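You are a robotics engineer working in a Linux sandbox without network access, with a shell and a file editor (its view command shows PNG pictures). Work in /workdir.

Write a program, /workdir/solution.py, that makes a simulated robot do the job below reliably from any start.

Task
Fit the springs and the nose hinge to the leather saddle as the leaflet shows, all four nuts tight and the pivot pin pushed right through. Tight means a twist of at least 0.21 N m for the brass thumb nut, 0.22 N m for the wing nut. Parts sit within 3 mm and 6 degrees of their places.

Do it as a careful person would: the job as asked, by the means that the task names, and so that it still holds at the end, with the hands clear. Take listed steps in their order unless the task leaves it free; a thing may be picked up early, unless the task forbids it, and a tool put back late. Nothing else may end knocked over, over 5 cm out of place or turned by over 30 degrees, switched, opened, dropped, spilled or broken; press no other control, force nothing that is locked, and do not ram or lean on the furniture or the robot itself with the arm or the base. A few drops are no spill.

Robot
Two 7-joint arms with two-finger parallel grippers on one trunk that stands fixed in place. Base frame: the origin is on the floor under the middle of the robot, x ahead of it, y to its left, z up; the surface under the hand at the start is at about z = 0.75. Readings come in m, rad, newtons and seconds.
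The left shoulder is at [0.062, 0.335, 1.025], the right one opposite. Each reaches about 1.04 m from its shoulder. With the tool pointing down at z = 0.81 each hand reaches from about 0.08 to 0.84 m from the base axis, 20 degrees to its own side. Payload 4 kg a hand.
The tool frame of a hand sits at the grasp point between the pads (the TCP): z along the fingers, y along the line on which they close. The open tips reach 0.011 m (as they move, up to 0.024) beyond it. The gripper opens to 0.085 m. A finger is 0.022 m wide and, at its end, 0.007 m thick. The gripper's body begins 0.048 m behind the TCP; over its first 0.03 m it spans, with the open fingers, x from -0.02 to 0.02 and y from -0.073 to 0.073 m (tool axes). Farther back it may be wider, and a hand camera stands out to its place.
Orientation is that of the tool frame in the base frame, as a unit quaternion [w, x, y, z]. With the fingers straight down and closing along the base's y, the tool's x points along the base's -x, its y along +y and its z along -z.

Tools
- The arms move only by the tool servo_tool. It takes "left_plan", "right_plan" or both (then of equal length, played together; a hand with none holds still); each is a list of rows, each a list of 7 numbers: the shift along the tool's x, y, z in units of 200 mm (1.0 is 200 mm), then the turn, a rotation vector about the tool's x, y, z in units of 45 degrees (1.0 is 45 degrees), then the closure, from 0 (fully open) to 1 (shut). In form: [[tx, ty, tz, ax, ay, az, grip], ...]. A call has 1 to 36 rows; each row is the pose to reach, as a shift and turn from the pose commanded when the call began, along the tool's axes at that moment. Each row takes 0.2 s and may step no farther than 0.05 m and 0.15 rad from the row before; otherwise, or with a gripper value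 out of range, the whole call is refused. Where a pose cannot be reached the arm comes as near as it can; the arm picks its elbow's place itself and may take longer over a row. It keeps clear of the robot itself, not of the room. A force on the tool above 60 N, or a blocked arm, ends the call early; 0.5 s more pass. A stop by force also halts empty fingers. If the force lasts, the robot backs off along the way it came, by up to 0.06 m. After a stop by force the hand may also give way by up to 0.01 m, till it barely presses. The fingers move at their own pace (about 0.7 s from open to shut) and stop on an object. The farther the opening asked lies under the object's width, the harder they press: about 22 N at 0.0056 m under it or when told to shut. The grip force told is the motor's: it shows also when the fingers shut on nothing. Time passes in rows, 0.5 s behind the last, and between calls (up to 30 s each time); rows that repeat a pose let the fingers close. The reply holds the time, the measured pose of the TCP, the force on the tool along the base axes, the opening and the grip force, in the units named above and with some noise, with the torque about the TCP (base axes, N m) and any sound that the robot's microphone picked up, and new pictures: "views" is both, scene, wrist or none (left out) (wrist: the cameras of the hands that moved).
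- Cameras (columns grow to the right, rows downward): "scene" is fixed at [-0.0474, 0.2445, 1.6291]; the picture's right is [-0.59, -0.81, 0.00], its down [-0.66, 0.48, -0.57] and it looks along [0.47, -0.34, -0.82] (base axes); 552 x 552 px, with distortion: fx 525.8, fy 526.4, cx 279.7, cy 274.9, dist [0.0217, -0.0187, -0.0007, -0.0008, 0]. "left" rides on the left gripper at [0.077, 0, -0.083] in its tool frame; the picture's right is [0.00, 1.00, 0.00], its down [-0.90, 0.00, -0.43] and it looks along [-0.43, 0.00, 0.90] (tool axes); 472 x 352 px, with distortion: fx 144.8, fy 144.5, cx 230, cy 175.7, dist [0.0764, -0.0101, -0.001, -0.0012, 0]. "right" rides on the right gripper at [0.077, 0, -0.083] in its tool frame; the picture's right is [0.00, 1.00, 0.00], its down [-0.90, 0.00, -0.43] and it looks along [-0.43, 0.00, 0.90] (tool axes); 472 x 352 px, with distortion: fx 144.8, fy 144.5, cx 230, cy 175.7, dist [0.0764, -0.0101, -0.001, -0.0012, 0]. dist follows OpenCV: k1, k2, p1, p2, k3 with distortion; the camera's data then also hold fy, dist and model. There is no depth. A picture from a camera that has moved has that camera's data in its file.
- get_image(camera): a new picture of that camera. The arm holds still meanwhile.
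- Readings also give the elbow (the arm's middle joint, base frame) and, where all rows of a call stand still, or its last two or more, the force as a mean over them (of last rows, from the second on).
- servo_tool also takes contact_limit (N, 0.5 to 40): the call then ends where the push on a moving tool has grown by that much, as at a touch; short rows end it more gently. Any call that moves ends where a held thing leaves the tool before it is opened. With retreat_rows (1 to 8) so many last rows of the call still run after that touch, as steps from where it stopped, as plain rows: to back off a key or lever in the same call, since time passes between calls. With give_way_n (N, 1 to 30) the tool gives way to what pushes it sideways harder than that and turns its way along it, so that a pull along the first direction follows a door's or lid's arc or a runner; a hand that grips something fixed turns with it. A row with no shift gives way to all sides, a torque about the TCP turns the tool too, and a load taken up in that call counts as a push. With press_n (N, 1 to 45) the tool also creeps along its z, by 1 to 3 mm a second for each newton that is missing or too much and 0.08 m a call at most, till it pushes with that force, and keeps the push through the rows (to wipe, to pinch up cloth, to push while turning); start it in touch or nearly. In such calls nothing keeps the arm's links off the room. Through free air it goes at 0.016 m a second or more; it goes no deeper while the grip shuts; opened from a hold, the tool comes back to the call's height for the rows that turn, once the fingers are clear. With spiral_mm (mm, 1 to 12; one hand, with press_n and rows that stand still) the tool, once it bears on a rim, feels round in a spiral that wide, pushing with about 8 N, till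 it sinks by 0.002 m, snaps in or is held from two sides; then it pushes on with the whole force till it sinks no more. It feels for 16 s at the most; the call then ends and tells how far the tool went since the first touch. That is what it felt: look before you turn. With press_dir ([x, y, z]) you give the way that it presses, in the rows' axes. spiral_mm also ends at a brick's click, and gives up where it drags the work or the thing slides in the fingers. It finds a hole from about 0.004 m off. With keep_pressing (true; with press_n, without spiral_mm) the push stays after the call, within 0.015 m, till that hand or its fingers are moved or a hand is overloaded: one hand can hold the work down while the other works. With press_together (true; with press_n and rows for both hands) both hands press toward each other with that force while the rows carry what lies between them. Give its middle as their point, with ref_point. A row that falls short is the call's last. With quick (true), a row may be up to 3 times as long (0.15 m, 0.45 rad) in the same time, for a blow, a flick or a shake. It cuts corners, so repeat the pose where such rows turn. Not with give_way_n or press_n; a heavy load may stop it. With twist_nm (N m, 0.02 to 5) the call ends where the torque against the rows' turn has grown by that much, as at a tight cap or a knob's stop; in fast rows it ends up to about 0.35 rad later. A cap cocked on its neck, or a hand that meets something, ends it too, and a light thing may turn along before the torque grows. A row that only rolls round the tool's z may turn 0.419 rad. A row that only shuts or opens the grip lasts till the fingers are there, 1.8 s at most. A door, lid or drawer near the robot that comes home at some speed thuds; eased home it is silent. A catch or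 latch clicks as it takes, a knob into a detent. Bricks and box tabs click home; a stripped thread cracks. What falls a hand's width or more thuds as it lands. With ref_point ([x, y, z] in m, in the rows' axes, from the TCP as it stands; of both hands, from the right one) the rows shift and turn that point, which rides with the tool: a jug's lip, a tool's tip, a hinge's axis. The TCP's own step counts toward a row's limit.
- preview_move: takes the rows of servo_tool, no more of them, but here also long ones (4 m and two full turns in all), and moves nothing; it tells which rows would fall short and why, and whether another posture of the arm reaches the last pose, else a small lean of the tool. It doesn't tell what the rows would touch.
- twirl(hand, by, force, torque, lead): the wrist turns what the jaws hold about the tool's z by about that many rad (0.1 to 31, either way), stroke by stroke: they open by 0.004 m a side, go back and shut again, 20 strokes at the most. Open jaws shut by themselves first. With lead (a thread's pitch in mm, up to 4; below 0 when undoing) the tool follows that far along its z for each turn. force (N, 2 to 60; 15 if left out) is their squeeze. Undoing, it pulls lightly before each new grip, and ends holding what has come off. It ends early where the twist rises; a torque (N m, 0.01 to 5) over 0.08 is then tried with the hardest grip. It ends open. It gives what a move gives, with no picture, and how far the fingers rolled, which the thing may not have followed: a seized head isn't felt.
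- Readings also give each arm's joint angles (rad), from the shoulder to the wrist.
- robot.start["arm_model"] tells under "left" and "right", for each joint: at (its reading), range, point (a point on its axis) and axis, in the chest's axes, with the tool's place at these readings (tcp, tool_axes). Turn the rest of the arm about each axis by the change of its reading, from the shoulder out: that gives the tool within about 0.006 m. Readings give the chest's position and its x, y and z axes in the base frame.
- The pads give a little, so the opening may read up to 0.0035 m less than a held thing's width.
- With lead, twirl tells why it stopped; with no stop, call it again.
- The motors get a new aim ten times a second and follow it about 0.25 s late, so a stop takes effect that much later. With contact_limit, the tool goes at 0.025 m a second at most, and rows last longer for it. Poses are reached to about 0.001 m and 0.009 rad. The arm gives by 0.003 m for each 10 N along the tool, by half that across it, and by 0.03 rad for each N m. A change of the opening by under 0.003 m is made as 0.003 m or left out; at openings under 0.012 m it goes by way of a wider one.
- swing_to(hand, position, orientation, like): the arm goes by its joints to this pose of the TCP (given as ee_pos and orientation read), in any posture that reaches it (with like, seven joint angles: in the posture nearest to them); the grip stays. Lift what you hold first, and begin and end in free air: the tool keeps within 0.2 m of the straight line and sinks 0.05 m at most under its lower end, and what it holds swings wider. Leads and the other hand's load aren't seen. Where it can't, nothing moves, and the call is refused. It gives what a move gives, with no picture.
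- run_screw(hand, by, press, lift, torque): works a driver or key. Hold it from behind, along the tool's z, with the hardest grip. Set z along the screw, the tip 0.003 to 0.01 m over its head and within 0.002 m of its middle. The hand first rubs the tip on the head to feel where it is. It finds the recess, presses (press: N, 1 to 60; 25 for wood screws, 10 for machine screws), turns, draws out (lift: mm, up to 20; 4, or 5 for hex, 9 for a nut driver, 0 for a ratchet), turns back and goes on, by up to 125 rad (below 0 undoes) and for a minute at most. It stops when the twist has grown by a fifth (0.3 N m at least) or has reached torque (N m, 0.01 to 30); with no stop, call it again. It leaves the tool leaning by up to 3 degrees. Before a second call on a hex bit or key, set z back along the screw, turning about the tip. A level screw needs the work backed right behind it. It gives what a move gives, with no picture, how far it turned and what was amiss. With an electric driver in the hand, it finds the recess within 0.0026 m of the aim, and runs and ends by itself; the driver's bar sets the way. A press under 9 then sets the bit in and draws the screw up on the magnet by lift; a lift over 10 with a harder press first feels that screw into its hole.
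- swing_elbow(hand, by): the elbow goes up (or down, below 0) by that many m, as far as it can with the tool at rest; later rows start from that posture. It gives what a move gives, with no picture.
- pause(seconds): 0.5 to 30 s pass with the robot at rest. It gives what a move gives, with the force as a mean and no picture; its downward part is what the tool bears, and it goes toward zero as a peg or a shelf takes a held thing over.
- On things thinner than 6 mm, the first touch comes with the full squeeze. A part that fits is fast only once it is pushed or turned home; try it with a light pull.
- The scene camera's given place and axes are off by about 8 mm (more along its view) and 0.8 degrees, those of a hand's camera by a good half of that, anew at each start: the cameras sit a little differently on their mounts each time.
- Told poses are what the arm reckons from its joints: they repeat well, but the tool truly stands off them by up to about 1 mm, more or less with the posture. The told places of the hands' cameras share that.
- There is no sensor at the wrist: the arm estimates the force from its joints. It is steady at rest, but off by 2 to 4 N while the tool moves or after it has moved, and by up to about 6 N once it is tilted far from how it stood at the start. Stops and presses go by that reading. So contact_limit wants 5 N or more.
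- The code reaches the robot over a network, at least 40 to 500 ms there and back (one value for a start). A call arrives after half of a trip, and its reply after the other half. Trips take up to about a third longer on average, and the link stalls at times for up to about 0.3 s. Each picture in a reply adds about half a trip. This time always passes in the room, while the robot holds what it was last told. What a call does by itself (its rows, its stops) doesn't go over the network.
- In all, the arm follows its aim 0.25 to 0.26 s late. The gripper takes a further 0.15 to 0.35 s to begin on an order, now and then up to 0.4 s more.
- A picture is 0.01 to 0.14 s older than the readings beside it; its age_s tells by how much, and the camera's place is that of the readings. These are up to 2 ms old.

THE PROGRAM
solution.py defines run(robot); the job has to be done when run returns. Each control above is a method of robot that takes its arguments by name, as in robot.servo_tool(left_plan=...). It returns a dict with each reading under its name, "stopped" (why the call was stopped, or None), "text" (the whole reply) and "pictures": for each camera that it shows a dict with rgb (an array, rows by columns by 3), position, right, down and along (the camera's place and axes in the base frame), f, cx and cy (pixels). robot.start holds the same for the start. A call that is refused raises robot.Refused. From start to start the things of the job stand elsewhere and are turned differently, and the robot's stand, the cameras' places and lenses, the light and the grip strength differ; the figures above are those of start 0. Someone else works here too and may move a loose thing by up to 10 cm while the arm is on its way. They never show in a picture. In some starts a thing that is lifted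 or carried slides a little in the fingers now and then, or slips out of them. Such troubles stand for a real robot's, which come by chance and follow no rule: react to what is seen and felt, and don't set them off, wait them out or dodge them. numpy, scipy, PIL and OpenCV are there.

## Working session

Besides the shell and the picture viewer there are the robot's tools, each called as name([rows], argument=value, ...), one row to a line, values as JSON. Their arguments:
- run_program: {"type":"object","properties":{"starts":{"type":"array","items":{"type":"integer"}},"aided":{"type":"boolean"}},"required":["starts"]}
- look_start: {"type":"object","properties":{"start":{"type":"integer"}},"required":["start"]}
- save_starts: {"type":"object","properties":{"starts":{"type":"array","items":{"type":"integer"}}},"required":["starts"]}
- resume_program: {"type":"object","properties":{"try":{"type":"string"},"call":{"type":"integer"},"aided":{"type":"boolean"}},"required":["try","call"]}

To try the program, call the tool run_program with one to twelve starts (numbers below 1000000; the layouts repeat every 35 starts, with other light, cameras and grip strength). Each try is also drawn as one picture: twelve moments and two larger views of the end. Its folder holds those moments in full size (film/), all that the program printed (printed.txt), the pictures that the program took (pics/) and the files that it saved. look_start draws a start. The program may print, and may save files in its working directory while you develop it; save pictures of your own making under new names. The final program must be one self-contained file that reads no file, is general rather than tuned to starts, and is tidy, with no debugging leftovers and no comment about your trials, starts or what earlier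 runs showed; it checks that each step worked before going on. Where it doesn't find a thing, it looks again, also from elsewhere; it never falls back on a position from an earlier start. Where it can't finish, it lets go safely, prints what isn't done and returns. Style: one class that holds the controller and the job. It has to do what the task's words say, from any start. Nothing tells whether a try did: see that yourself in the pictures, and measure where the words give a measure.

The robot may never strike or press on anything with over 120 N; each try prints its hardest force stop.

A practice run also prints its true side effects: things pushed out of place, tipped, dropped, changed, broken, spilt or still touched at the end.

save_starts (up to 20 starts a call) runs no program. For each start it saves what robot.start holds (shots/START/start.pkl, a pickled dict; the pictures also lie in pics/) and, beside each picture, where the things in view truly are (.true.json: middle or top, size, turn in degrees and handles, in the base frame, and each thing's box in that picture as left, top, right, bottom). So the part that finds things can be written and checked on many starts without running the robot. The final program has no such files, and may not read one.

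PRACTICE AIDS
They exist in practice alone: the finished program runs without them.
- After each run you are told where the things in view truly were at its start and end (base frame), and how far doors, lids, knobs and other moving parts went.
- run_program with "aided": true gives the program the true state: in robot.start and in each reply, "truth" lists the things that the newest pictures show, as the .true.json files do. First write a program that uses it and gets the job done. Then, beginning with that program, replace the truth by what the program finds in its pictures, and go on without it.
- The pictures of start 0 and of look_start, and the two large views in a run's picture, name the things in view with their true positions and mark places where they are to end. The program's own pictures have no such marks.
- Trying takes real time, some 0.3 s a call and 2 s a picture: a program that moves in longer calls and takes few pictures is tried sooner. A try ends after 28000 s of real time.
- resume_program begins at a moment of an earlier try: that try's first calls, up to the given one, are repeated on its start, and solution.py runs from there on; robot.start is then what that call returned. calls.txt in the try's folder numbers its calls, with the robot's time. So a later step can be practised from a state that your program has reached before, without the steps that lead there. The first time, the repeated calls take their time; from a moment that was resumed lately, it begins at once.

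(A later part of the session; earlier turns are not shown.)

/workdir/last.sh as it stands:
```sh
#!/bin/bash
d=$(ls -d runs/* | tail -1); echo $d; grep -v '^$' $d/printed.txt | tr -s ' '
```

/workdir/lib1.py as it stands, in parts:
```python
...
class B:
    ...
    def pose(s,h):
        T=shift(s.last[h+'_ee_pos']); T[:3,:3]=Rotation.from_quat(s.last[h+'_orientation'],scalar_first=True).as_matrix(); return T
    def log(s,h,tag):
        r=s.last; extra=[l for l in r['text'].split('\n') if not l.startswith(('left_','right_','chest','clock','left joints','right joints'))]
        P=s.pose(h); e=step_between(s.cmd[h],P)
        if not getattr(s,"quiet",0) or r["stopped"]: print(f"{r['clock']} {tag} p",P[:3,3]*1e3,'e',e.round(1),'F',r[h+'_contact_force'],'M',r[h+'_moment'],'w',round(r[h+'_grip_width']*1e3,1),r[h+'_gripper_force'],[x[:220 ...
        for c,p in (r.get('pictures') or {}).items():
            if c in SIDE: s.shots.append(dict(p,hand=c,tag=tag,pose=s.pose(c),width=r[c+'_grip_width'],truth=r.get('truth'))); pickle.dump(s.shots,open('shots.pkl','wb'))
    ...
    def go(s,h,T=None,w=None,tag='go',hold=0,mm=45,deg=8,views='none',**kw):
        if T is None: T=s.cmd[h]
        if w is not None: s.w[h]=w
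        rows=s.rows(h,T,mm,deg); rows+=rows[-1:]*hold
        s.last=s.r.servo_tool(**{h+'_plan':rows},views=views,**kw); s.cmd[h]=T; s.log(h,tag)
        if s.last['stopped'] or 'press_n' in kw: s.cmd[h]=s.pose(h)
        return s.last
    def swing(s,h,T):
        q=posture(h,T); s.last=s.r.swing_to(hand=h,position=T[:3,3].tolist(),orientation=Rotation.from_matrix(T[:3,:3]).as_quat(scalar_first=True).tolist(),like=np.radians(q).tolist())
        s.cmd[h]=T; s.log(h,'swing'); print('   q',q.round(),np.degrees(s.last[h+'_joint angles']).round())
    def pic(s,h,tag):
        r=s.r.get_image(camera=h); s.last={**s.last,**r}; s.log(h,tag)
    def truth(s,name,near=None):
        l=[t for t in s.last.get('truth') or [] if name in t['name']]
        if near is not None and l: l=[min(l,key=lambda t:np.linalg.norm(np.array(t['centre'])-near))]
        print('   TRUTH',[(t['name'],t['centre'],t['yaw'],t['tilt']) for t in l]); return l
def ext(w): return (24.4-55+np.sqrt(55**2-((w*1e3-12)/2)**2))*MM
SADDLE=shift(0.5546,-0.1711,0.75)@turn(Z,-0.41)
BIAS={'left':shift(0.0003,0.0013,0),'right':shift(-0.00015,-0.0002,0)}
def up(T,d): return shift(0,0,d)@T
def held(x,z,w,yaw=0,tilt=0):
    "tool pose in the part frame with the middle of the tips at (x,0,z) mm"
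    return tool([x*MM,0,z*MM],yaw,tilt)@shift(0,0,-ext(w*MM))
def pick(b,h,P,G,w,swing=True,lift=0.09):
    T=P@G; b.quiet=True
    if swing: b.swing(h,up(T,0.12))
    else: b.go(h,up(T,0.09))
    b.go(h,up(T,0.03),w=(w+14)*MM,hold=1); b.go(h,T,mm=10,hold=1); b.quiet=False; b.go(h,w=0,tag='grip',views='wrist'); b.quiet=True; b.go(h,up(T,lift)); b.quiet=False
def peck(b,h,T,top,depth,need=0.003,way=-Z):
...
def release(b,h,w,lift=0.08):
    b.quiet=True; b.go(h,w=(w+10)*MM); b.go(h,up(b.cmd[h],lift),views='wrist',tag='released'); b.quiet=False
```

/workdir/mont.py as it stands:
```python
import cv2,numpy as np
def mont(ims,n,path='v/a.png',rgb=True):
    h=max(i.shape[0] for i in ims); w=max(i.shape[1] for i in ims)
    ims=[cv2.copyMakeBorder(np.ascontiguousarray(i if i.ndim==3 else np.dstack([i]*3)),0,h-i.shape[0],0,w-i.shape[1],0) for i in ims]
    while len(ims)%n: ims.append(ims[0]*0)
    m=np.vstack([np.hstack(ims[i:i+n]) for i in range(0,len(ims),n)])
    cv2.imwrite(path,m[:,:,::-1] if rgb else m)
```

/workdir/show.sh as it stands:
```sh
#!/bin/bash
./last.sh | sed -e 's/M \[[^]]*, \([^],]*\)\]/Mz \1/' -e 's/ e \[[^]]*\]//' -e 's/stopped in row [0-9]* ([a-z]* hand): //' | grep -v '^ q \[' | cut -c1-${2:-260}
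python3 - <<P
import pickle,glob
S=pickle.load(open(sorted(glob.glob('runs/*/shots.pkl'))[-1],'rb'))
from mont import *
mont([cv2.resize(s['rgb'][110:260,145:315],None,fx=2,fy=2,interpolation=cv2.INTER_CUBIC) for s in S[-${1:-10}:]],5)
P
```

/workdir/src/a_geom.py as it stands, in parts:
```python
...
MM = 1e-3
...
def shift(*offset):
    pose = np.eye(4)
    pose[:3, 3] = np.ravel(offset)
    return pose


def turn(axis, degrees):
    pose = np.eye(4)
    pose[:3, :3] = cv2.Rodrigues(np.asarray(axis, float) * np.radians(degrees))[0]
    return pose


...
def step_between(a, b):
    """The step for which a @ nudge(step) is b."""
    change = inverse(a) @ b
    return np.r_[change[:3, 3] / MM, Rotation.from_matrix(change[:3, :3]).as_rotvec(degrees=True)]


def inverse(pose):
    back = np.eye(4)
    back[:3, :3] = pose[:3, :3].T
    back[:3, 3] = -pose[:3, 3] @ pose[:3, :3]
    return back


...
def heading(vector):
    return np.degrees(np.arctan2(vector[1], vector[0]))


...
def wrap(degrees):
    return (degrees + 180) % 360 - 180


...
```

View /workdir/v/a.png

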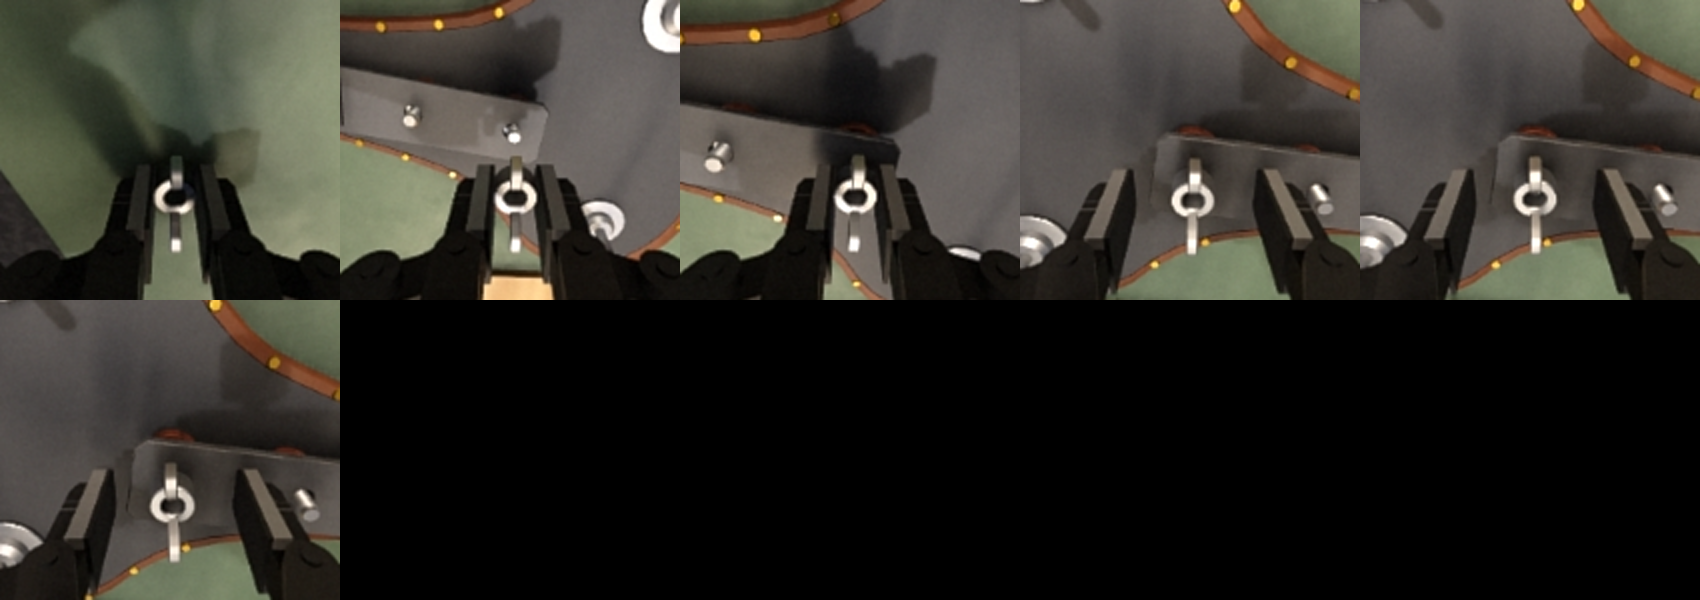

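```bash
cd /workdir
cat src/a_geom.py lib1.py > solution.py; cat >> solution.py <<'P'
def run(robot):
    b=B(robot); h='right'; b.w[h]=0.0; 
    b.go(h,w=0.048)
    N=BIAS[h]@SADDLE@shift(-78*MM,0,73.5*MM); T=N@held(0,7,38,13)
    b.go(h,T,views='wrist')
    for by in (3.1,31,31):
        b.last=robot.twirl(hand=h,by=by,torque=0.3,lead=1.25); b.log(h,'twirl'); b.cmd[h]=b.pose(h); print(heading(-b.cmd[h][:3,0]), [l for l in b.last['text'].split('\n') if not l.startswith(('left','right_','chest'))],[k for k in b.last if not k.startswith(('left','right_'))]); b.pic(h,'p')
    print('\n'*2500)
P
```

```text
(no output)
```

resume_program(try="014_start0", call=148, aided=true)

```text
start 0: the program ran to its end; ended at 502 s after 8 calls; force stops 0; side effects: seat wing1 is still touched; picture: runs/015_start0/film.png
truly, at the start (base frame, m): coil spring middle [0.655, 0.037, 0.769], turned -90.0 degrees; spring cup middle [0.761, 0.066, 0.757], turned -172.0 degrees; thick leather washer middle [0.44, 0.12, 0.77], turned -90.0 degrees; coil spring middle [0.565, 0.114, 0.794], turned 123.0 degrees; spring cup middle [0.299, 0.14, 0.757], turned 141.0 degrees; thick leather washer middle [0.44, 0.055, 0.77], turned -90.0 degrees; spring cross bar middle [0.473, -0.56, 0.783], turned -11.0 degrees; thick leather washer middle [0.375, 0.12, 0.77], turned -90.0 degrees; hinge spacer middle [0.511, 0.128, 0.765], turned 155.0 degrees; thick leather washer middle [0.375, 0.055, 0.77], turned -90.0 degrees; hinge spacer middle [0.726, 0.149, 0.755], turned 16.0 degrees; nose hinge middle [0.493, -0.477, 0.782], turned -86.0 degrees; pivot block middle [0.622, -0.35, 0.787], turned -1.0 degrees; pivot pin middle [0.623, -0.413, 0.78], turned -86.0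 degrees; brass thumb nut middle [0.575, 0.197, 0.767], turned -90.0 degrees; brass thumb nut middle [0.507, 0.197, 0.767], turned -90.0 degrees
truly, at the end (base frame, m): coil spring middle [0.655, 0.037, 0.769], turned -90.0 degrees; spring cup middle [0.761, 0.066, 0.757], turned -172.0 degrees; thick leather washer middle [0.44, 0.12, 0.77], turned -90.0 degrees; coil spring middle [0.565, 0.114, 0.794], turned 123.0 degrees; spring cup middle [0.299, 0.14, 0.757], turned 141.0 degrees; spring cross bar middle [0.48, -0.568, 0.783], turned -9.0 degrees; thick leather washer middle [0.375, 0.12, 0.77], turned -90.0 degrees; nose hinge middle [0.422, -0.171, 0.827], turned -91.0 degrees; pivot block middle [0.621, -0.353, 0.787], turned 1.0 degrees; pivot pin middle [0.624, -0.416, 0.78], turned -84.0 degrees; brass thumb nut middle [0.575, 0.197, 0.767], turned -90.0 degrees; brass thumb nut middle [0.507, 0.197, 0.767], turned -90.0 degrees; wing nut middle [0.382, -0.407, 0.768], turned -74.0 degrees; wing nut middle [0.477, -0.17, 0.828], turned -98.0 degrees; leather saddle middle [0.482, -0.17, 0.824], turned -90.0 degrees; peg board middle [0.475, 0.125, 0.76], turned -90.0 degrees
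```

```bash
cd /workdir; ./show.sh 10 600; tail -1 $(ls -d runs/*|tail -1)/calls.txt
```

```text
runs/015_start0
352.2 go p [ 475.9 -170.4 844. ] F [0.1, 1.2, 1.1] Mz 0.05 w 47.5 0.1 
355.3 go p [ 476. -170.7 853.1] F [0.1, 0.8, 1.2] Mz -0.13 w 47.9 0.1 
365.3 twirl p [ 477.5 -169.9 852.5] F [0.0, -0.5, 1.4] Mz -0.03 w 57.8 0.0 ['fingers rolled: 3.107', 'strokes: 2']
14.931712148873906 ['clock: 365.3', 'fingers rolled: 3.107', 'strokes: 2'] ['stopped', 'text', 'clock', 'chest position', 'chest axes', 'fingers rolled', 'strokes', 'truth', 'pictures']
365.3 p p [ 477.5 -169.9 852.5] F [0.0, -0.5, 1.4] Mz -0.03 w 57.8 0.0 ['taken']
427.5 twirl p [ 476.9 -170.5 850.7] F [0.2, 1.8, 2.0] Mz -0.01 w 57.8 0.3 ['fingers rolled: 13.09', 'strokes: 5']
-14.818545543946716 ['clock: 427.5', 'fingers rolled: 13.09', 'strokes: 5'] ['stopped', 'text', 'clock', 'chest position', 'chest axes', 'fingers rolled', 'strokes', 'truth', 'pictures']
427.5 p p [ 476.9 -170.5 850.7] F [0.2, 1.8, 2.0] Mz -0.01 w 57.8 0.3 ['taken']
501.5 twirl p [ 476.4 -170.5 846.5] F [0.4, -0.3, 1.8] Mz 0.11 w 16.0 21.6 ['fingers rolled: 11.886', 'strokes: 5', 'stopped: the grip shut on nothing']
54.92461513568346 ['clock: 501.5', 'fingers rolled: 11.886', 'strokes: 5', 'stopped: the grip shut on nothing'] ['stopped', 'text', 'clock', 'chest position', 'chest axes', 'fingers rolled', 'strokes', 'truth', 'pictures']
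501.5 p p [ 476.4 -170.5 846.5] F [0.4, -0.3, 1.8] Mz 0.11 w 16.0 21.6 ['taken']
156 501.9 s get_image
```

View /workdir/v/a.png

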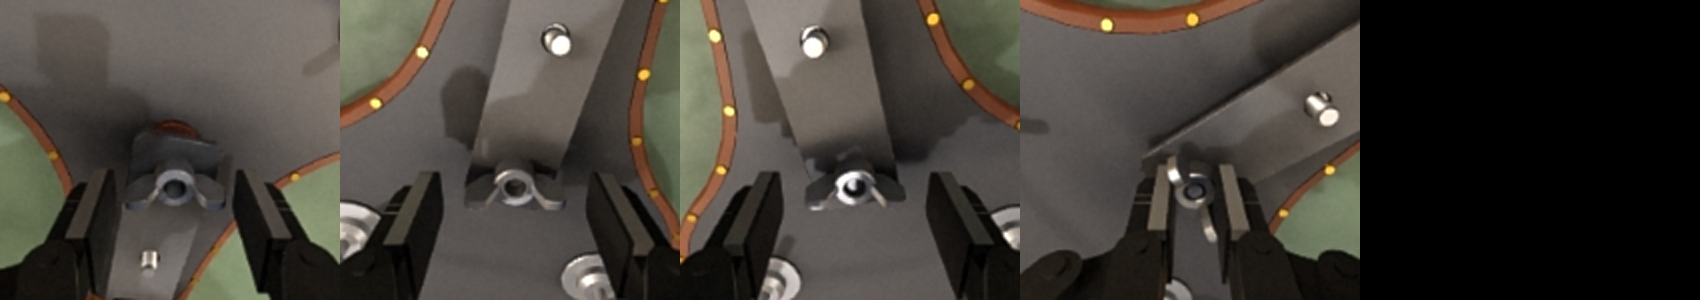

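```bash
cd /workdir
cat src/a_geom.py lib1.py > solution.py; cat >> solution.py <<'P'
def run(robot):
    b=B(robot); h='right'; b.w[h]=0.0; 
    b.go(h,w=0.048)
    z=73.5
    N=lambda z,yaw: BIAS[h]@SADDLE@shift(-78*MM,0,z*MM)@held(0,2.5,16,yaw)
    b.go(h,N(z,103)); b.go(h,w=0)
    for k in range(12):
        rows=[[0,0,.625/200*i/8,0,0,4*i/8,1] for i in range(1,9)]
        b.last=robot.servo_tool(right_plan=rows,twist_nm=0.15); z-=.625; b.cmd[h]=N(z,-77); b.log(h,f'turn {z}')
        if b.last['stopped']: print(b.last['stopped']); break
        o=1-46/85
        rows=[[0,0,0,0,0,0,o]]+[[0,0,0,0,0,-4*i/8,o] for i in range(1,9)]+[[0,0,0,0,0,-4,1]]
        b.last=robot.servo_tool(right_plan=rows)
    b.cmd[h]=b.pose(h); b.quiet=True
    for k in range(14):
        b.go(h,b.cmd[h]@turn(Z,3 if k else 0),hold=4,views='wrist' if k%4==0 else 'none'); print(round(heading(b.pose(h)[:3,0]),1),b.last['right_moment'],b.last['right_grip_width'])
        if b.last['right_moment'][2]>0.5: break
    b.go(h,w=0.046); b.go(h,hold=4,views='wrist');  print(round(heading(b.pose(h)[:3,0]),1),b.last['right_moment'])
    for k in range(4): print(robot.pause(seconds=1)['right_moment'])
    print('\n'*2500)
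P
```

```text
(no output)
```

resume_program(try="014_start0", call=148, aided=true)

```text
start 0: the program ran to its end; ended at 397 s after 24 calls; force stops 0; side effects: none; picture: runs/016_start0/film.png
truly, at the start (base frame, m): coil spring middle [0.655, 0.037, 0.769], turned -90.0 degrees; spring cup middle [0.761, 0.066, 0.757], turned -172.0 degrees; thick leather washer middle [0.44, 0.12, 0.77], turned -90.0 degrees; coil spring middle [0.565, 0.114, 0.794], turned 123.0 degrees; spring cup middle [0.299, 0.14, 0.757], turned 141.0 degrees; thick leather washer middle [0.44, 0.055, 0.77], turned -90.0 degrees; spring cross bar middle [0.473, -0.56, 0.783], turned -11.0 degrees; thick leather washer middle [0.375, 0.12, 0.77], turned -90.0 degrees; hinge spacer middle [0.511, 0.128, 0.765], turned 155.0 degrees; thick leather washer middle [0.375, 0.055, 0.77], turned -90.0 degrees; hinge spacer middle [0.726, 0.149, 0.755], turned 16.0 degrees; nose hinge middle [0.493, -0.477, 0.782], turned -86.0 degrees; pivot block middle [0.622, -0.35, 0.787], turned -1.0 degrees; pivot pin middle [0.623, -0.413, 0.78], turned -86.0 degrees; brass thumb nut middle [0.575, 0.197, 0.767], turned -90.0 degrees; brass thumb nut middle [0.507, 0.197, 0.767], turned -90.0 degrees
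truly, at the end (base frame, m): coil spring middle [0.655, 0.037, 0.769], turned -90.0 degrees; spring cup middle [0.761, 0.066, 0.757], turned -172.0 degrees; thick leather washer middle [0.44, 0.12, 0.77], turned -90.0 degrees; coil spring middle [0.565, 0.114, 0.794], turned 123.0 degrees; spring cup middle [0.299, 0.14, 0.757], turned 141.0 degrees; thick leather washer middle [0.477, -0.17, 0.799], turned -91.0 degrees; spring cross bar middle [0.48, -0.568, 0.783], turned -9.0 degrees; thick leather washer middle [0.375, 0.12, 0.77], turned -90.0 degrees; thick leather washer middle [0.421, -0.17, 0.799], turned -90.0 degrees; nose hinge middle [0.421, -0.171, 0.828], turned -90.0 degrees; pivot block middle [0.621, -0.353, 0.787], turned 1.0 degrees; pivot pin middle [0.624, -0.416, 0.78], turned -84.0 degrees; brass thumb nut middle [0.575, 0.197, 0.767], turned -90.0 degrees; brass thumb nut middle [0.507, 0.197, 0.767], turned -90.0 degrees; wing nut middle [0.382, -0.407, 0.768], turned -74.0 degrees; wing nut middle [0.477, -0.17, 0.833], turned -90.0 degrees
```

```bash
cd /workdir; ./show.sh 10 400; tail -1 $(ls -d runs/*|tail -1)/calls.txt
```

```text
runs/016_start0
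352.2 go p [ 476. -170.4 844. ] F [1.0, 0.4, 1.4] Mz -0.16 w 47.5 0.1 
353.3 go p [ 475.4 -171.3 849.6] F [-0.6, 0.3, 1.0] Mz -0.01 w 47.9 0.1 
354.7 go p [ 476.9 -171.2 849.7] F [1.8, 0.8, 2.3] Mz -0.01 w 16.7 21.4 
358.7 turn 72.875 p [ 476.1 -169.6 848.8] F [1.2, 0.2, 0.9] Mz -0.12 w 16.7 21.8 ['the torque grew by the amount asked; the commanded pose is now the measured one']
the torque grew by the amount asked; the commanded pose is now the measured one
-53.0 [0.09, 0.05, -0.12] 0.0167
-55.7 [-0.15, -0.09, -0.03] 0.0167
-58.8 [0.12, -0.09, -0.03] 0.0167
-61.8 [0.05, -0.04, 0.06] 0.0167
-64.8 [-0.11, -0.03, -0.04] 0.0167
-67.7 [-0.28, -0.24, -0.01] 0.0167
-70.9 [-0.19, -0.08, 0.01] 0.0167
-73.7 [-0.01, 0.09, -0.07] 0.0167
-76.8 [0.01, 0.12, 0.1] 0.0167
-79.4 [-0.01, 0.16, 0.19] 0.0167
-82.7 [-0.04, 0.03, 0.05] 0.0167
-85.5 [0.02, 0.0, 0.15] 0.0167
-88.5 [-0.12, 0.0, -0.04] 0.0167
-91.6 [0.16, 0.0, 0.08] 0.0167
-91.6 [0.15, 0.02, 0.08]
[0.17, 0.02, 0.09]
[0.17, 0.04, 0.09]
[0.17, 0.01, 0.08]
[0.16, 0.03, 0.08]
172 396.4 s pause
```

View /workdir/v/a.png

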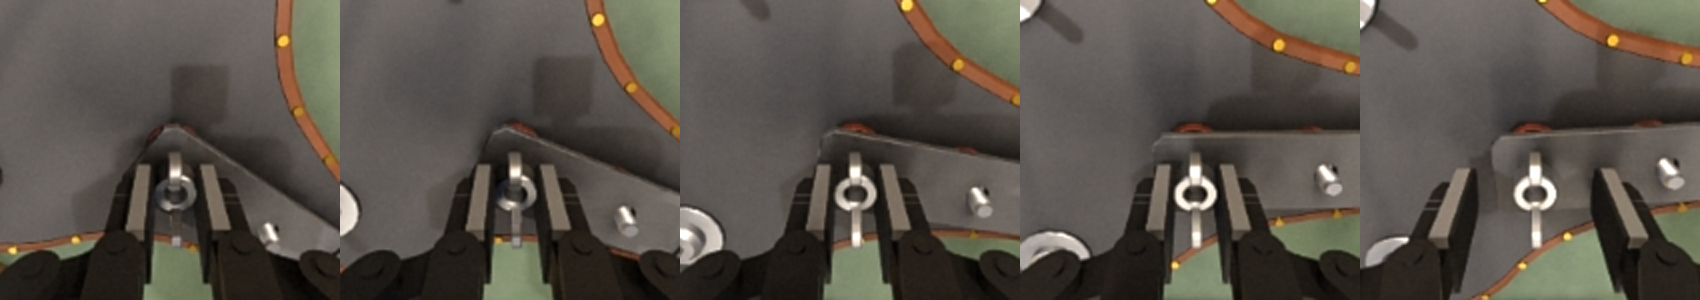

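```bash
cd /workdir
cat src/a_geom.py lib1.py > solution.py; cat >> solution.py <<'P'
def run(robot):
    b=B(robot); h='right'; b.w[h]=0.0; b.quiet=True
    b.go(h,w=0.048)
    z=73.5; o=1-46/85; yaw=103
    N=lambda z,yaw: BIAS[h]@SADDLE@shift(-78*MM,0,z*MM)@held(0,2.5,16,yaw)
    b.go(h,N(z,103)); b.go(h,w=0); step=180; n=0
    for k in range(30):
        rows=[[0,0,step/288/200*i/8,0,0,step/45*i/8,1] for i in (1,2,3,4,5,6,7,8,8,8)]
        r=b.last=robot.servo_tool(right_plan=rows,**({'twist_nm':0.35} if step==180 else {})); now=heading(b.pose(h)[:3,0]); d=(yaw-now+30)%360-30
        z-=d/288; b.cmd[h]=b.pose(h) if r['stopped'] else N(z,yaw-step); yaw=now
        b.go(h,w=0.046,hold=2,views='wrist' if step<180 else 'none'); tw=r['right_moment'][2]-b.last['right_moment'][2]
        print(r['clock'],round(z,2),round(d),r['stopped'],'twist',round(tw,2),r['right_grip_width'],r['right_contact_force'],[l for l in r['text'].split('\n') if 'sound' in l or 'hear' in l])
        if tw>0.15: step=20
        n+=step<180
        if n>9: break
        if yaw<0:
            b.go(h,N(z,yaw+90),deg=23); yaw+=180
        b.go(h,N(z,yaw),deg=8 if abs(wrap(yaw-heading(b.cmd[h][:3,0])))<9 else 23); b.go(h,w=0)
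    print('\n'*2500)
P
python3 - <<'P'
s=open('/workdir/solution.py').read()
s=s.replace("""            b.go(h,N(z,yaw+90),deg=23); yaw+=180
        b.go(h,N(z,yaw),deg=8 if abs(wrap(yaw-heading(b.cmd[h][:3,0])))<9 else 23); b.go(h,w=0)""","""            b.go(h,b.cmd[h]@turn(Z,-179.9),deg=23); yaw+=180
        b.go(h,N(z,yaw)); b.go(h,w=0)""")
open('/workdir/solution.py','w').write(s)
P
```

```text
(no output)
```

resume_program(try="014_start0", call=148, aided=true)

```text
start 0: the program ran to its end; ended at 556 s after 99 calls; force stops 0; side effects: none; picture: runs/017_start0/film.png
truly, at the start (base frame, m): coil spring middle [0.655, 0.037, 0.769], turned -90.0 degrees; spring cup middle [0.761, 0.066, 0.757], turned -172.0 degrees; thick leather washer middle [0.44, 0.12, 0.77], turned -90.0 degrees; coil spring middle [0.565, 0.114, 0.794], turned 123.0 degrees; spring cup middle [0.299, 0.14, 0.757], turned 141.0 degrees; thick leather washer middle [0.44, 0.055, 0.77], turned -90.0 degrees; spring cross bar middle [0.473, -0.56, 0.783], turned -11.0 degrees; thick leather washer middle [0.375, 0.12, 0.77], turned -90.0 degrees; hinge spacer middle [0.511, 0.128, 0.765], turned 155.0 degrees; thick leather washer middle [0.375, 0.055, 0.77], turned -90.0 degrees; hinge spacer middle [0.726, 0.149, 0.755], turned 16.0 degrees; nose hinge middle [0.493, -0.477, 0.782], turned -86.0 degrees; pivot block middle [0.622, -0.35, 0.787], turned -1.0 degrees; pivot pin middle [0.623, -0.413, 0.78], turned -86.0 degrees; brass thumb nut middle [0.575, 0.197, 0.767], turned -90.0 degrees; brass thumb nut middle [0.507, 0.197, 0.767], turned -90.0 degrees
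truly, at the end (base frame, m): coil spring middle [0.655, 0.037, 0.769], turned -90.0 degrees; spring cup middle [0.761, 0.066, 0.757], turned -172.0 degrees; thick leather washer middle [0.44, 0.12, 0.77], turned -90.0 degrees; coil spring middle [0.565, 0.114, 0.794], turned 123.0 degrees; spring cup middle [0.299, 0.14, 0.757], turned 141.0 degrees; spring cross bar middle [0.48, -0.568, 0.783], turned -9.0 degrees; thick leather washer middle [0.375, 0.12, 0.77], turned -90.0 degrees; thick leather washer middle [0.517, -0.132, 0.799], turned 134.0 degrees; nose hinge middle [0.516, -0.132, 0.827], turned 133.0 degrees; pivot block middle [0.621, -0.353, 0.787], turned 1.0 degrees; pivot pin middle [0.624, -0.416, 0.78], turned -84.0 degrees; brass thumb nut middle [0.575, 0.197, 0.767], turned -90.0 degrees; brass thumb nut middle [0.507, 0.197, 0.767], turned -90.0 degrees; wing nut middle [0.382, -0.407, 0.768], turned -74.0 degrees; wing nut middle [0.477, -0.171, 0.828], turned 70.0 degrees; leather saddle middle [0.473, -0.175, 0.824], turned 134.0 degrees
```

```bash
cd /workdir; ./show.sh 10 300; tail -1 $(ls -d runs/*|tail -1)/calls.txt
```

```text
runs/017_start0
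358.1 72.87 181 None twist 0.0 0.0167 [3.3, 0.6, 0.8] []
369.4 72.24 181 None twist 0.02 0.0167 [0.3, 2.9, 1.5] []
381.0 71.62 180 None twist 0.12 0.0156 [3.0, 1.3, 0.9] []
392.8 70.99 180 None twist 0.01 0.0156 [3.5, 1.9, 1.1] []
404.0 70.37 180 None twist -0.03 0.0156 [0.6, 1.0, 0.9] []
415.3 69.74 180 None twist -0.02 0.0156 [2.5, 1.5, 3.2] []
427.9 69.11 180 None twist -0.07 0.0156 [3.2, 2.2, 2.3] []
439.6 68.49 180 None twist 0.02 0.0156 [2.3, 1.9, 0.5] []
450.7 67.86 180 None twist 0.02 0.0156 [0.9, 1.6, 3.4] []
460.8 67.71 44 the torque grew by the amount asked; the commanded pose is now the measured one twist -0.15 0.0163 [-0.7, -1.2, 1.3] []
466.7 67.66 13 the torque grew by the amount asked; the commanded pose is now the measured one twist -0.04 0.016 [-1.4, -0.8, 1.5] []
473.0 67.63 9 the torque grew by the amount asked; the commanded pose is now the measured one twist 0.08 0.0156 [-0.3, -0.7, 2.1] []
479.6 67.61 6 the torque grew by the amount asked; the commanded pose is now the measured one twist 0.22 0.016 [-0.5, 0.7, 2.1] []
487.5 67.54 19 None twist 1.05 0.0224 [-0.4, -0.5, 1.2] []
495.0 67.47 20 None twist 0.61 0.022 [-2.1, -0.3, 2.2] []
506.3 67.4 20 None twist 0.45 0.0205 [0.4, 0.8, 2.1] []
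513.9 67.34 20 None twist 0.97 0.0236 [3.5, -1.1, 2.2] []
521.5 67.27 19 None twist 1.19 0.0243 [2.2, -0.8, 3.0] []
529.3 67.2 19 None twist 0.47 0.0201 [0.1, 1.0, 3.5] []
537.2 67.14 19 None twist 1.12 0.0232 [1.4, -1.7, 2.8] []
545.5 67.07 20 None twist 0.62 0.0217 [3.4, 2.0, 0.5] []
554.2 67.0 20 None twist 0.57 0.022 [-0.7, -1.8, 2.4] []
247 556.1 s servo_tool
```

View /workdir/v/a.png

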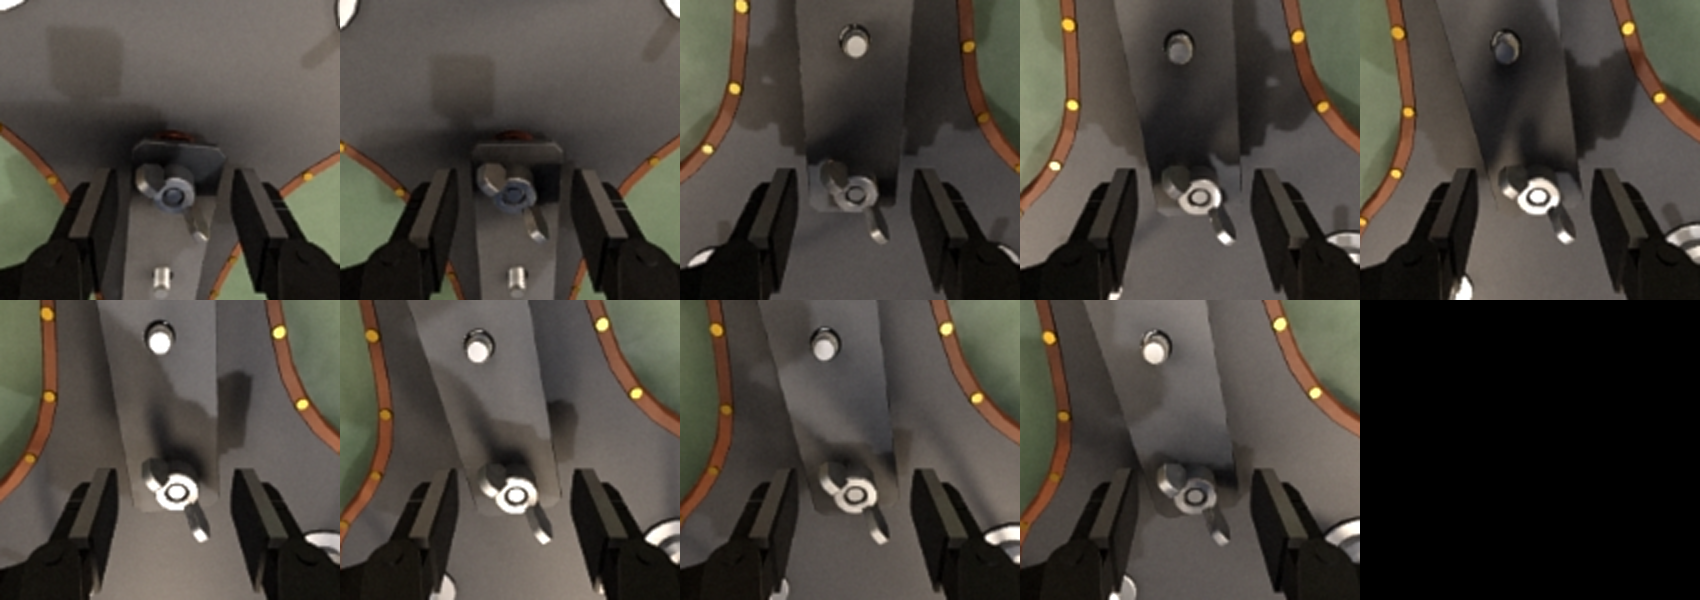

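```bash
cd /workdir
grep -A2 ' 479.6' runs/017_start0/calls.txt
cat >> lib1.py <<'P'
def odd(r): return [l for l in r['text'].split('\n') if not l.startswith(('left_','right_','chest','clock','left joints','right joints'))]
def screw(b,h,N,z,yaw,stroke,wide,zmin):
    "N(z,yaw) tool pose; gripping at start"
    o=1-wide/85; n=int(np.ceil(stroke/23.5)); b.quiet=True
    for k in range(30):
        rows=[[0,0,stroke/288/200*i/n,0,0,stroke/45*i/n,1] for i in range(1,n+1)]
        r=b.last=b.r.servo_tool(**{h+'_plan':rows},twist_nm=0.35); now=heading(b.pose(h)[:3,0]); d=(yaw-now+10)%360-10; z-=d/288
        print(r['clock'],round(z,2),round(d),r[h+'_ee_pos'],r[h+'_grip_width'],r[h+'_contact_force'],odd(r))
        if r['stopped'] or z<zmin: break
        e=step_between(N(z,yaw-stroke),b.pose(h))[:3]
        rows=[[0,0,0,0,0,0,o]]+[[0,0,0,0,0,-stroke/45*i/n,o] for i in range(1,n+1)]+[[0,0,0,0,0,-stroke/45,1]]
        b.last=b.r.servo_tool(**{h+'_plan':rows},views='wrist' if k<1 else 'none')
    b.cmd[h]=b.pose(h); M=[]
    for k in range(14):
        b.go(h,b.cmd[h]@turn(Z,4),hold=2); M.append(b.last[h+'_moment'][2])
        if M[-1]>0.55: break
    b.go(h,w=wide*MM,hold=2,views='wrist'); print(M,b.last[h+'_moment'][2]); b.quiet=False
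P
cat src/a_geom.py lib1.py > solution.py; cat >> solution.py <<'P'
def run(robot):
    b=B(robot); h='right'; b.w[h]=0.046; b.quiet=True
    b.go(h,up(b.cmd[h],0.08))
    P=shift(.382,-.407,.7683)@turn(Z,16)@shift(.0105,0,0)@turn(Y,-90)
    T=P@shift(0,-.0017,0)@held(2.1,14,22,0,90)
    b.swing(h,up(T,0.1)); b.go(h,up(T,0.015),w=0.022,views='wrist'); b.quiet=False; b.go(h,up(T,-.001),mm=2,views='wrist',contact_limit=5,tag='level'); b.go(h,up(T,.002)); b.go(h,w=0.05)
    P=P@shift(0,-.0033,0); G=held(-6.5,14.5,38,0,90); T=P@G
    b.go(h,T,mm=3,views='wrist'); b.go(h,w=0,views='wrist'); b.go(h,up(T,0.08),views='wrist',mm=20,hold=10)
    b.go(h,up(T,0.0005),mm=10); b.go(h,w=0.05); b.go(h,up(T,0.1))
    G=held(0,14.5,38,0,70)@shift(0,0,0.0045)@turn(Z,180)@shift(-0.005,0,0); T=P@G
    low=min((T@shift(s*.011,0,ext(.038)))[2,3] for s in(1,-1)); T=up(T,0.761-low); G=inverse(P)@T; b.quiet=True
    b.swing(h,up(T,0.1)); b.go(h,up(T,0.03),w=0.050); b.quiet=False; b.go(h,T,mm=5,contact_limit=6)
    b.go(h,w=0,views='wrist'); b.go(h,up(T,0.12),mm=20)
    N=BIAS[h]@SADDLE@shift(-133.7*MM,0,68*MM); T=N@turn(Z,-80)@G
    b.swing(h,up(T,0.1)); b.go(h,up(T,0.013),hold=1); b.go(h,T,contact_limit=5,mm=1,views='wrist',tag='touch'); print((b.pose(h)@inverse(G))[:3,3]*1e3)
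    b.go(h,w=0.046,views='wrist'); b.go(h,up(T,0.08),views='wrist')
    print('\n'*2500)
P
```

```text
209 479.6 s servo_tool
210 481.7 s servo_tool
211 482.7 s servo_tool
```

resume_program(try="017_start0", call=210, aided=true)

```text
start 0: the program ran to its end; ended at 541 s after 22 calls; force stops 0; side effects: none; picture: runs/018_start0/film.png
truly, at the start (base frame, m): coil spring middle [0.655, 0.037, 0.769], turned -90.0 degrees; spring cup middle [0.761, 0.066, 0.757], turned -172.0 degrees; thick leather washer middle [0.44, 0.12, 0.77], turned -90.0 degrees; coil spring middle [0.565, 0.114, 0.794], turned 123.0 degrees; spring cup middle [0.299, 0.14, 0.757], turned 141.0 degrees; thick leather washer middle [0.44, 0.055, 0.77], turned -90.0 degrees; spring cross bar middle [0.473, -0.56, 0.783], turned -11.0 degrees; thick leather washer middle [0.375, 0.12, 0.77], turned -90.0 degrees; hinge spacer middle [0.511, 0.128, 0.765], turned 155.0 degrees; thick leather washer middle [0.375, 0.055, 0.77], turned -90.0 degrees; hinge spacer middle [0.726, 0.149, 0.755], turned 16.0 degrees; nose hinge middle [0.493, -0.477, 0.782], turned -86.0 degrees; pivot block middle [0.622, -0.35, 0.787], turned -1.0 degrees; pivot pin middle [0.623, -0.413, 0.78], turned -86.0 degrees; brass thumb nut middle [0.575, 0.197, 0.767], turned -90.0 degrees; brass thumb nut middle [0.507, 0.197, 0.767], turned -90.0 degrees
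truly, at the end (base frame, m): coil spring middle [0.655, 0.037, 0.769], turned -90.0 degrees; spring cup middle [0.761, 0.066, 0.757], turned -172.0 degrees; thick leather washer middle [0.44, 0.12, 0.77], turned -90.0 degrees; coil spring middle [0.565, 0.114, 0.794], turned 123.0 degrees; spring cup middle [0.299, 0.14, 0.757], turned 141.0 degrees; spring cross bar middle [0.48, -0.568, 0.783], turned -9.0 degrees; thick leather washer middle [0.375, 0.12, 0.77], turned -90.0 degrees; nose hinge middle [0.421, -0.171, 0.827], turned -90.0 degrees; pivot block middle [0.621, -0.353, 0.787], turned 2.0 degrees; pivot pin middle [0.625, -0.416, 0.78], turned -84.0 degrees; brass thumb nut middle [0.575, 0.197, 0.767], turned -90.0 degrees; brass thumb nut middle [0.507, 0.197, 0.767], turned -90.0 degrees; wing nut middle [0.36, -0.407, 0.757], turned -48.0 degrees; wing nut middle [0.476, -0.17, 0.828], turned -128.0 degrees; leather saddle middle [0.482, -0.17, 0.824], turned -90.0 degrees; rib board middle [0.531, -0.47, 0.765], turned -84.0 degrees
```

```bash
cd /workdir; ./show.sh 10 200; tail -1 $(ls -d runs/*|tail -1)/calls.txt
```

```text
runs/018_start0
490.7 level p [ 378.8 -409.3 794.3] F [0.4, 0.3, 3.9] Mz 0.1 w 22.0 0.1 
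491.9 go p [ 379.2 -409.7 796.3] F [0.5, -0.5, 1.1] Mz 0.02 w 22.0 0.1 
493.4 go p [ 379.2 -409.7 796.3] F [0.5, -0.5, 1.0] Mz 0.03 w 50.5 0.0 
495.2 go p [ 379.4 -411. 784.4] F [0.9, -0.7, 2.2] Mz 0.08 w 50.2 0.2 
497.8 go p [ 380.7 -410.9 790.7] F [-1.6, 1.1, 14.7] Mz -0.13 w 25.8 21.3 
501.7 go p [ 378.7 -411.3 865. ] F [0.3, -0.5, 2.2] Mz -0.14 w 24.7 18.9 
504.8 go p [ 378.6 -411.1 785.1] F [-0.6, 0.7, 0.9] Mz 0.17 w 15.6 21.7 
506.5 go p [ 379.1 -410.9 785.4] F [0.3, -0.4, 0.5] Mz 0.14 w 50.2 0.1 
507.9 go p [ 379. -410.7 885.1] F [-0.1, -0.3, 1.1] Mz -0.07 w 50.2 0.0 
517.1 go p [ 377.2 -411.8 785.9] F [1.0, 0.0, 2.2] Mz 0.02 w 50.2 0.0 
519.0 go p [ 377.5 -411.6 786.3] F [1.2, -0.4, 1.9] Mz 0.03 w 0.0 17.6 
521.2 go p [ 377.5 -411.5 906.9] F [0.7, 0.3, 0.9] Mz -0.12 w 0.0 17.1 
534.6 swing p [ 424.1 -188. 934. ] F [5.6, -2.3, -3.0] Mz 0.64 w 0.0 17.9 
536.1 go p [ 423.6 -187.6 846.7] F [6.9, -1.9, -1.9] Mz 0.86 w 0.0 17.5 
537.9 touch p [ 423.7 -187.7 845.9] F [7.2, -2.4, -0.6] Mz 0.86 w 0.0 17.1 ['TOUCH']
[ 420.66 -170.07 829.79]
539.7 go p [ 423.6 -187.7 845.9] F [7.0, -2.2, -1.2] Mz 0.87 w 46.0 0.0 
541.1 go p [ 424.3 -188.4 914.5] F [3.3, -2.6, -1.6] Mz 0.22 w 46.0 0.1 
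232 541.1 s servo_tool
```

View /workdir/v/a.png

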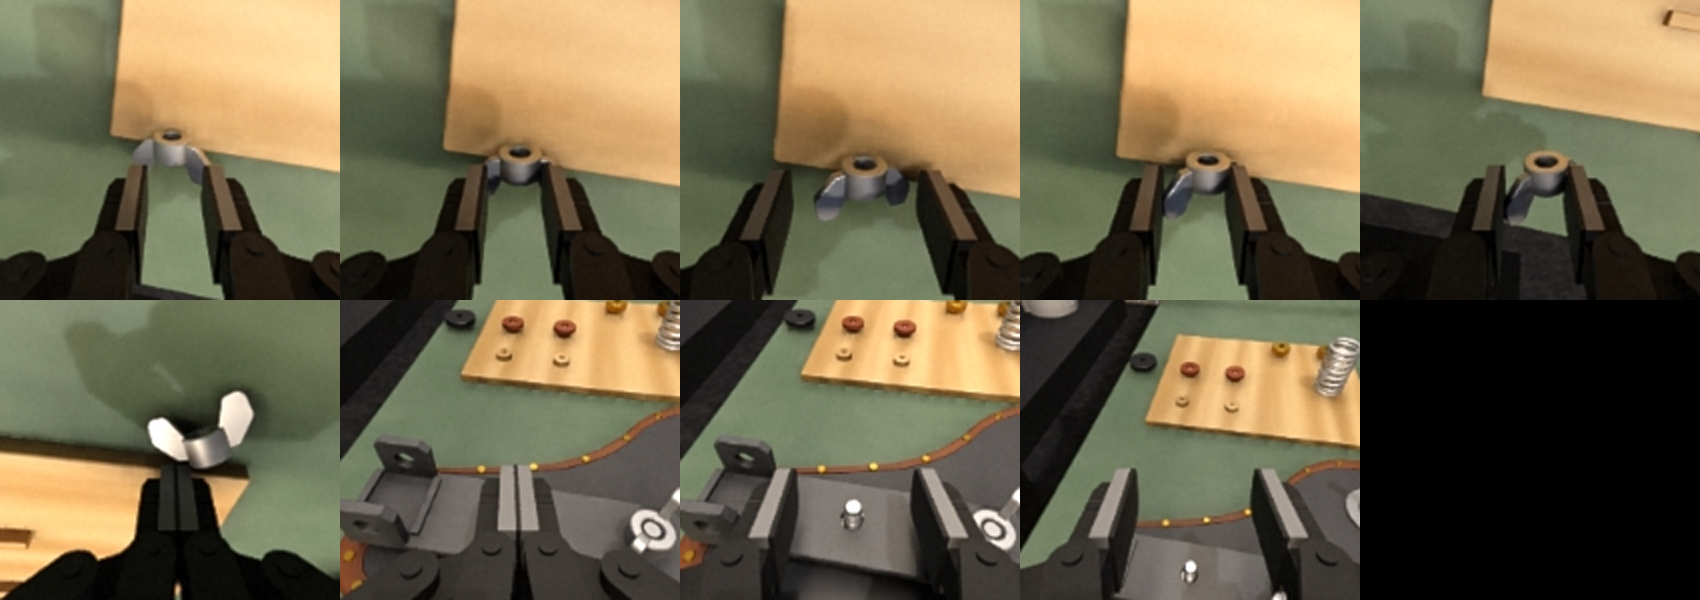

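```bash
cd /workdir
cat src/a_geom.py lib1.py > solution.py; cat >> solution.py <<'P'
def run(robot):
    b=B(robot); h='right'; b.w[h]=0.046; b.quiet=True
    b.go(h,up(b.cmd[h],0.14))
    G=held(0,30,23.7,0); pick(b,h,shift(.621,-.353,.76)@turn(Z,1.3),G,23.7,lift=0.16)
    T=BIAS[h]@SADDLE@shift(-188*MM,0,68*MM)@G
    b.go(h,up(T,0.1)); b.go(h,up(T,0.03),views='wrist'); peck(b,h,T,24*MM,27*MM,need=0.0225); b.truth('block'); release(b,h,23.7,0.12); b.truth('block'); b.truth('nose')
    P=shift(.624,-.416,.7795)@turn(Z,-84)@shift(.0145,0,0)
    G=held(12,-6,16.6,0); pick(b,h,P,G,16.6,lift=0.16)
    T=BIAS[h]@SADDLE@shift(-188*MM,-18.7*MM,80.3*MM)@turn(Z,-90)@G; way=SADDLE[:3,1]
    S=shift(-way*.055)@T; b.go(h,up(S,.1)); b.go(h,S,views='wrist'); b.truth('pin')
    peck(b,h,T,48*MM,50*MM,way=way); b.go(h,views='wrist',hold=2); b.truth('pin'); b.truth('nose'); b.truth('block')
    for lim in (5,8,12):
        b.go(h,shift(way*.002)@T,contact_limit=lim,mm=1,views='wrist'); b.truth('pin'); b.truth('nose')
    print('\n'*2500)
P
```

```text
(no output)
```

resume_program(try="017_start0", call=210, aided=true)

```text
start 0: the program ran to its end; ended at 681 s after 61 calls; force stops 0; side effects: seat pin is still touched; picture: runs/019_start0/film.png
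truly, at the start (base frame, m): coil spring middle [0.655, 0.037, 0.769], turned -90.0 degrees; spring cup middle [0.761, 0.066, 0.757], turned -172.0 degrees; thick leather washer middle [0.44, 0.12, 0.77], turned -90.0 degrees; coil spring middle [0.565, 0.114, 0.794], turned 123.0 degrees; spring cup middle [0.299, 0.14, 0.757], turned 141.0 degrees; thick leather washer middle [0.44, 0.055, 0.77], turned -90.0 degrees; spring cross bar middle [0.473, -0.56, 0.783], turned -11.0 degrees; thick leather washer middle [0.375, 0.12, 0.77], turned -90.0 degrees; hinge spacer middle [0.511, 0.128, 0.765], turned 155.0 degrees; thick leather washer middle [0.375, 0.055, 0.77], turned -90.0 degrees; hinge spacer middle [0.726, 0.149, 0.755], turned 16.0 degrees; nose hinge middle [0.493, -0.477, 0.782], turned -86.0 degrees; pivot block middle [0.622, -0.35, 0.787], turned -1.0 degrees; pivot pin middle [0.623, -0.413, 0.78], turned -86.0 degrees; brass thumb nut middle [0.575, 0.197, 0.767], turned -90.0 degrees; brass thumb nut middle [0.507, 0.197, 0.767], turned -90.0 degrees
truly, at the end (base frame, m): coil spring middle [0.655, 0.037, 0.769], turned -90.0 degrees; spring cup middle [0.761, 0.066, 0.757], turned -172.0 degrees; thick leather washer middle [0.44, 0.12, 0.77], turned -90.0 degrees; coil spring middle [0.565, 0.114, 0.794], turned 123.0 degrees; spring cup middle [0.299, 0.14, 0.757], turned 141.0 degrees; thick leather washer middle [0.475, -0.151, 0.799], turned -101.0 degrees; spring cross bar middle [0.48, -0.568, 0.783], turned -9.0 degrees; thick leather washer middle [0.375, 0.12, 0.77], turned -90.0 degrees; thick leather washer middle [0.42, -0.142, 0.799], turned -100.0 degrees; nose hinge middle [0.421, -0.143, 0.827], turned -101.0 degrees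; pivot block middle [0.365, -0.129, 0.846], turned -11.0 degrees; pivot pin middle [0.364, -0.176, 0.829], turned -89.0 degrees; brass thumb nut middle [0.575, 0.197, 0.767], turned -90.0 degrees; brass thumb nut middle [0.507, 0.197, 0.767], turned -90.0 degrees; wing nut middle [0.381, -0.407, 0.768], turned -74.0 degrees; wing nut middle [0.475, -0.152, 0.828], turned -138.0 degrees
```

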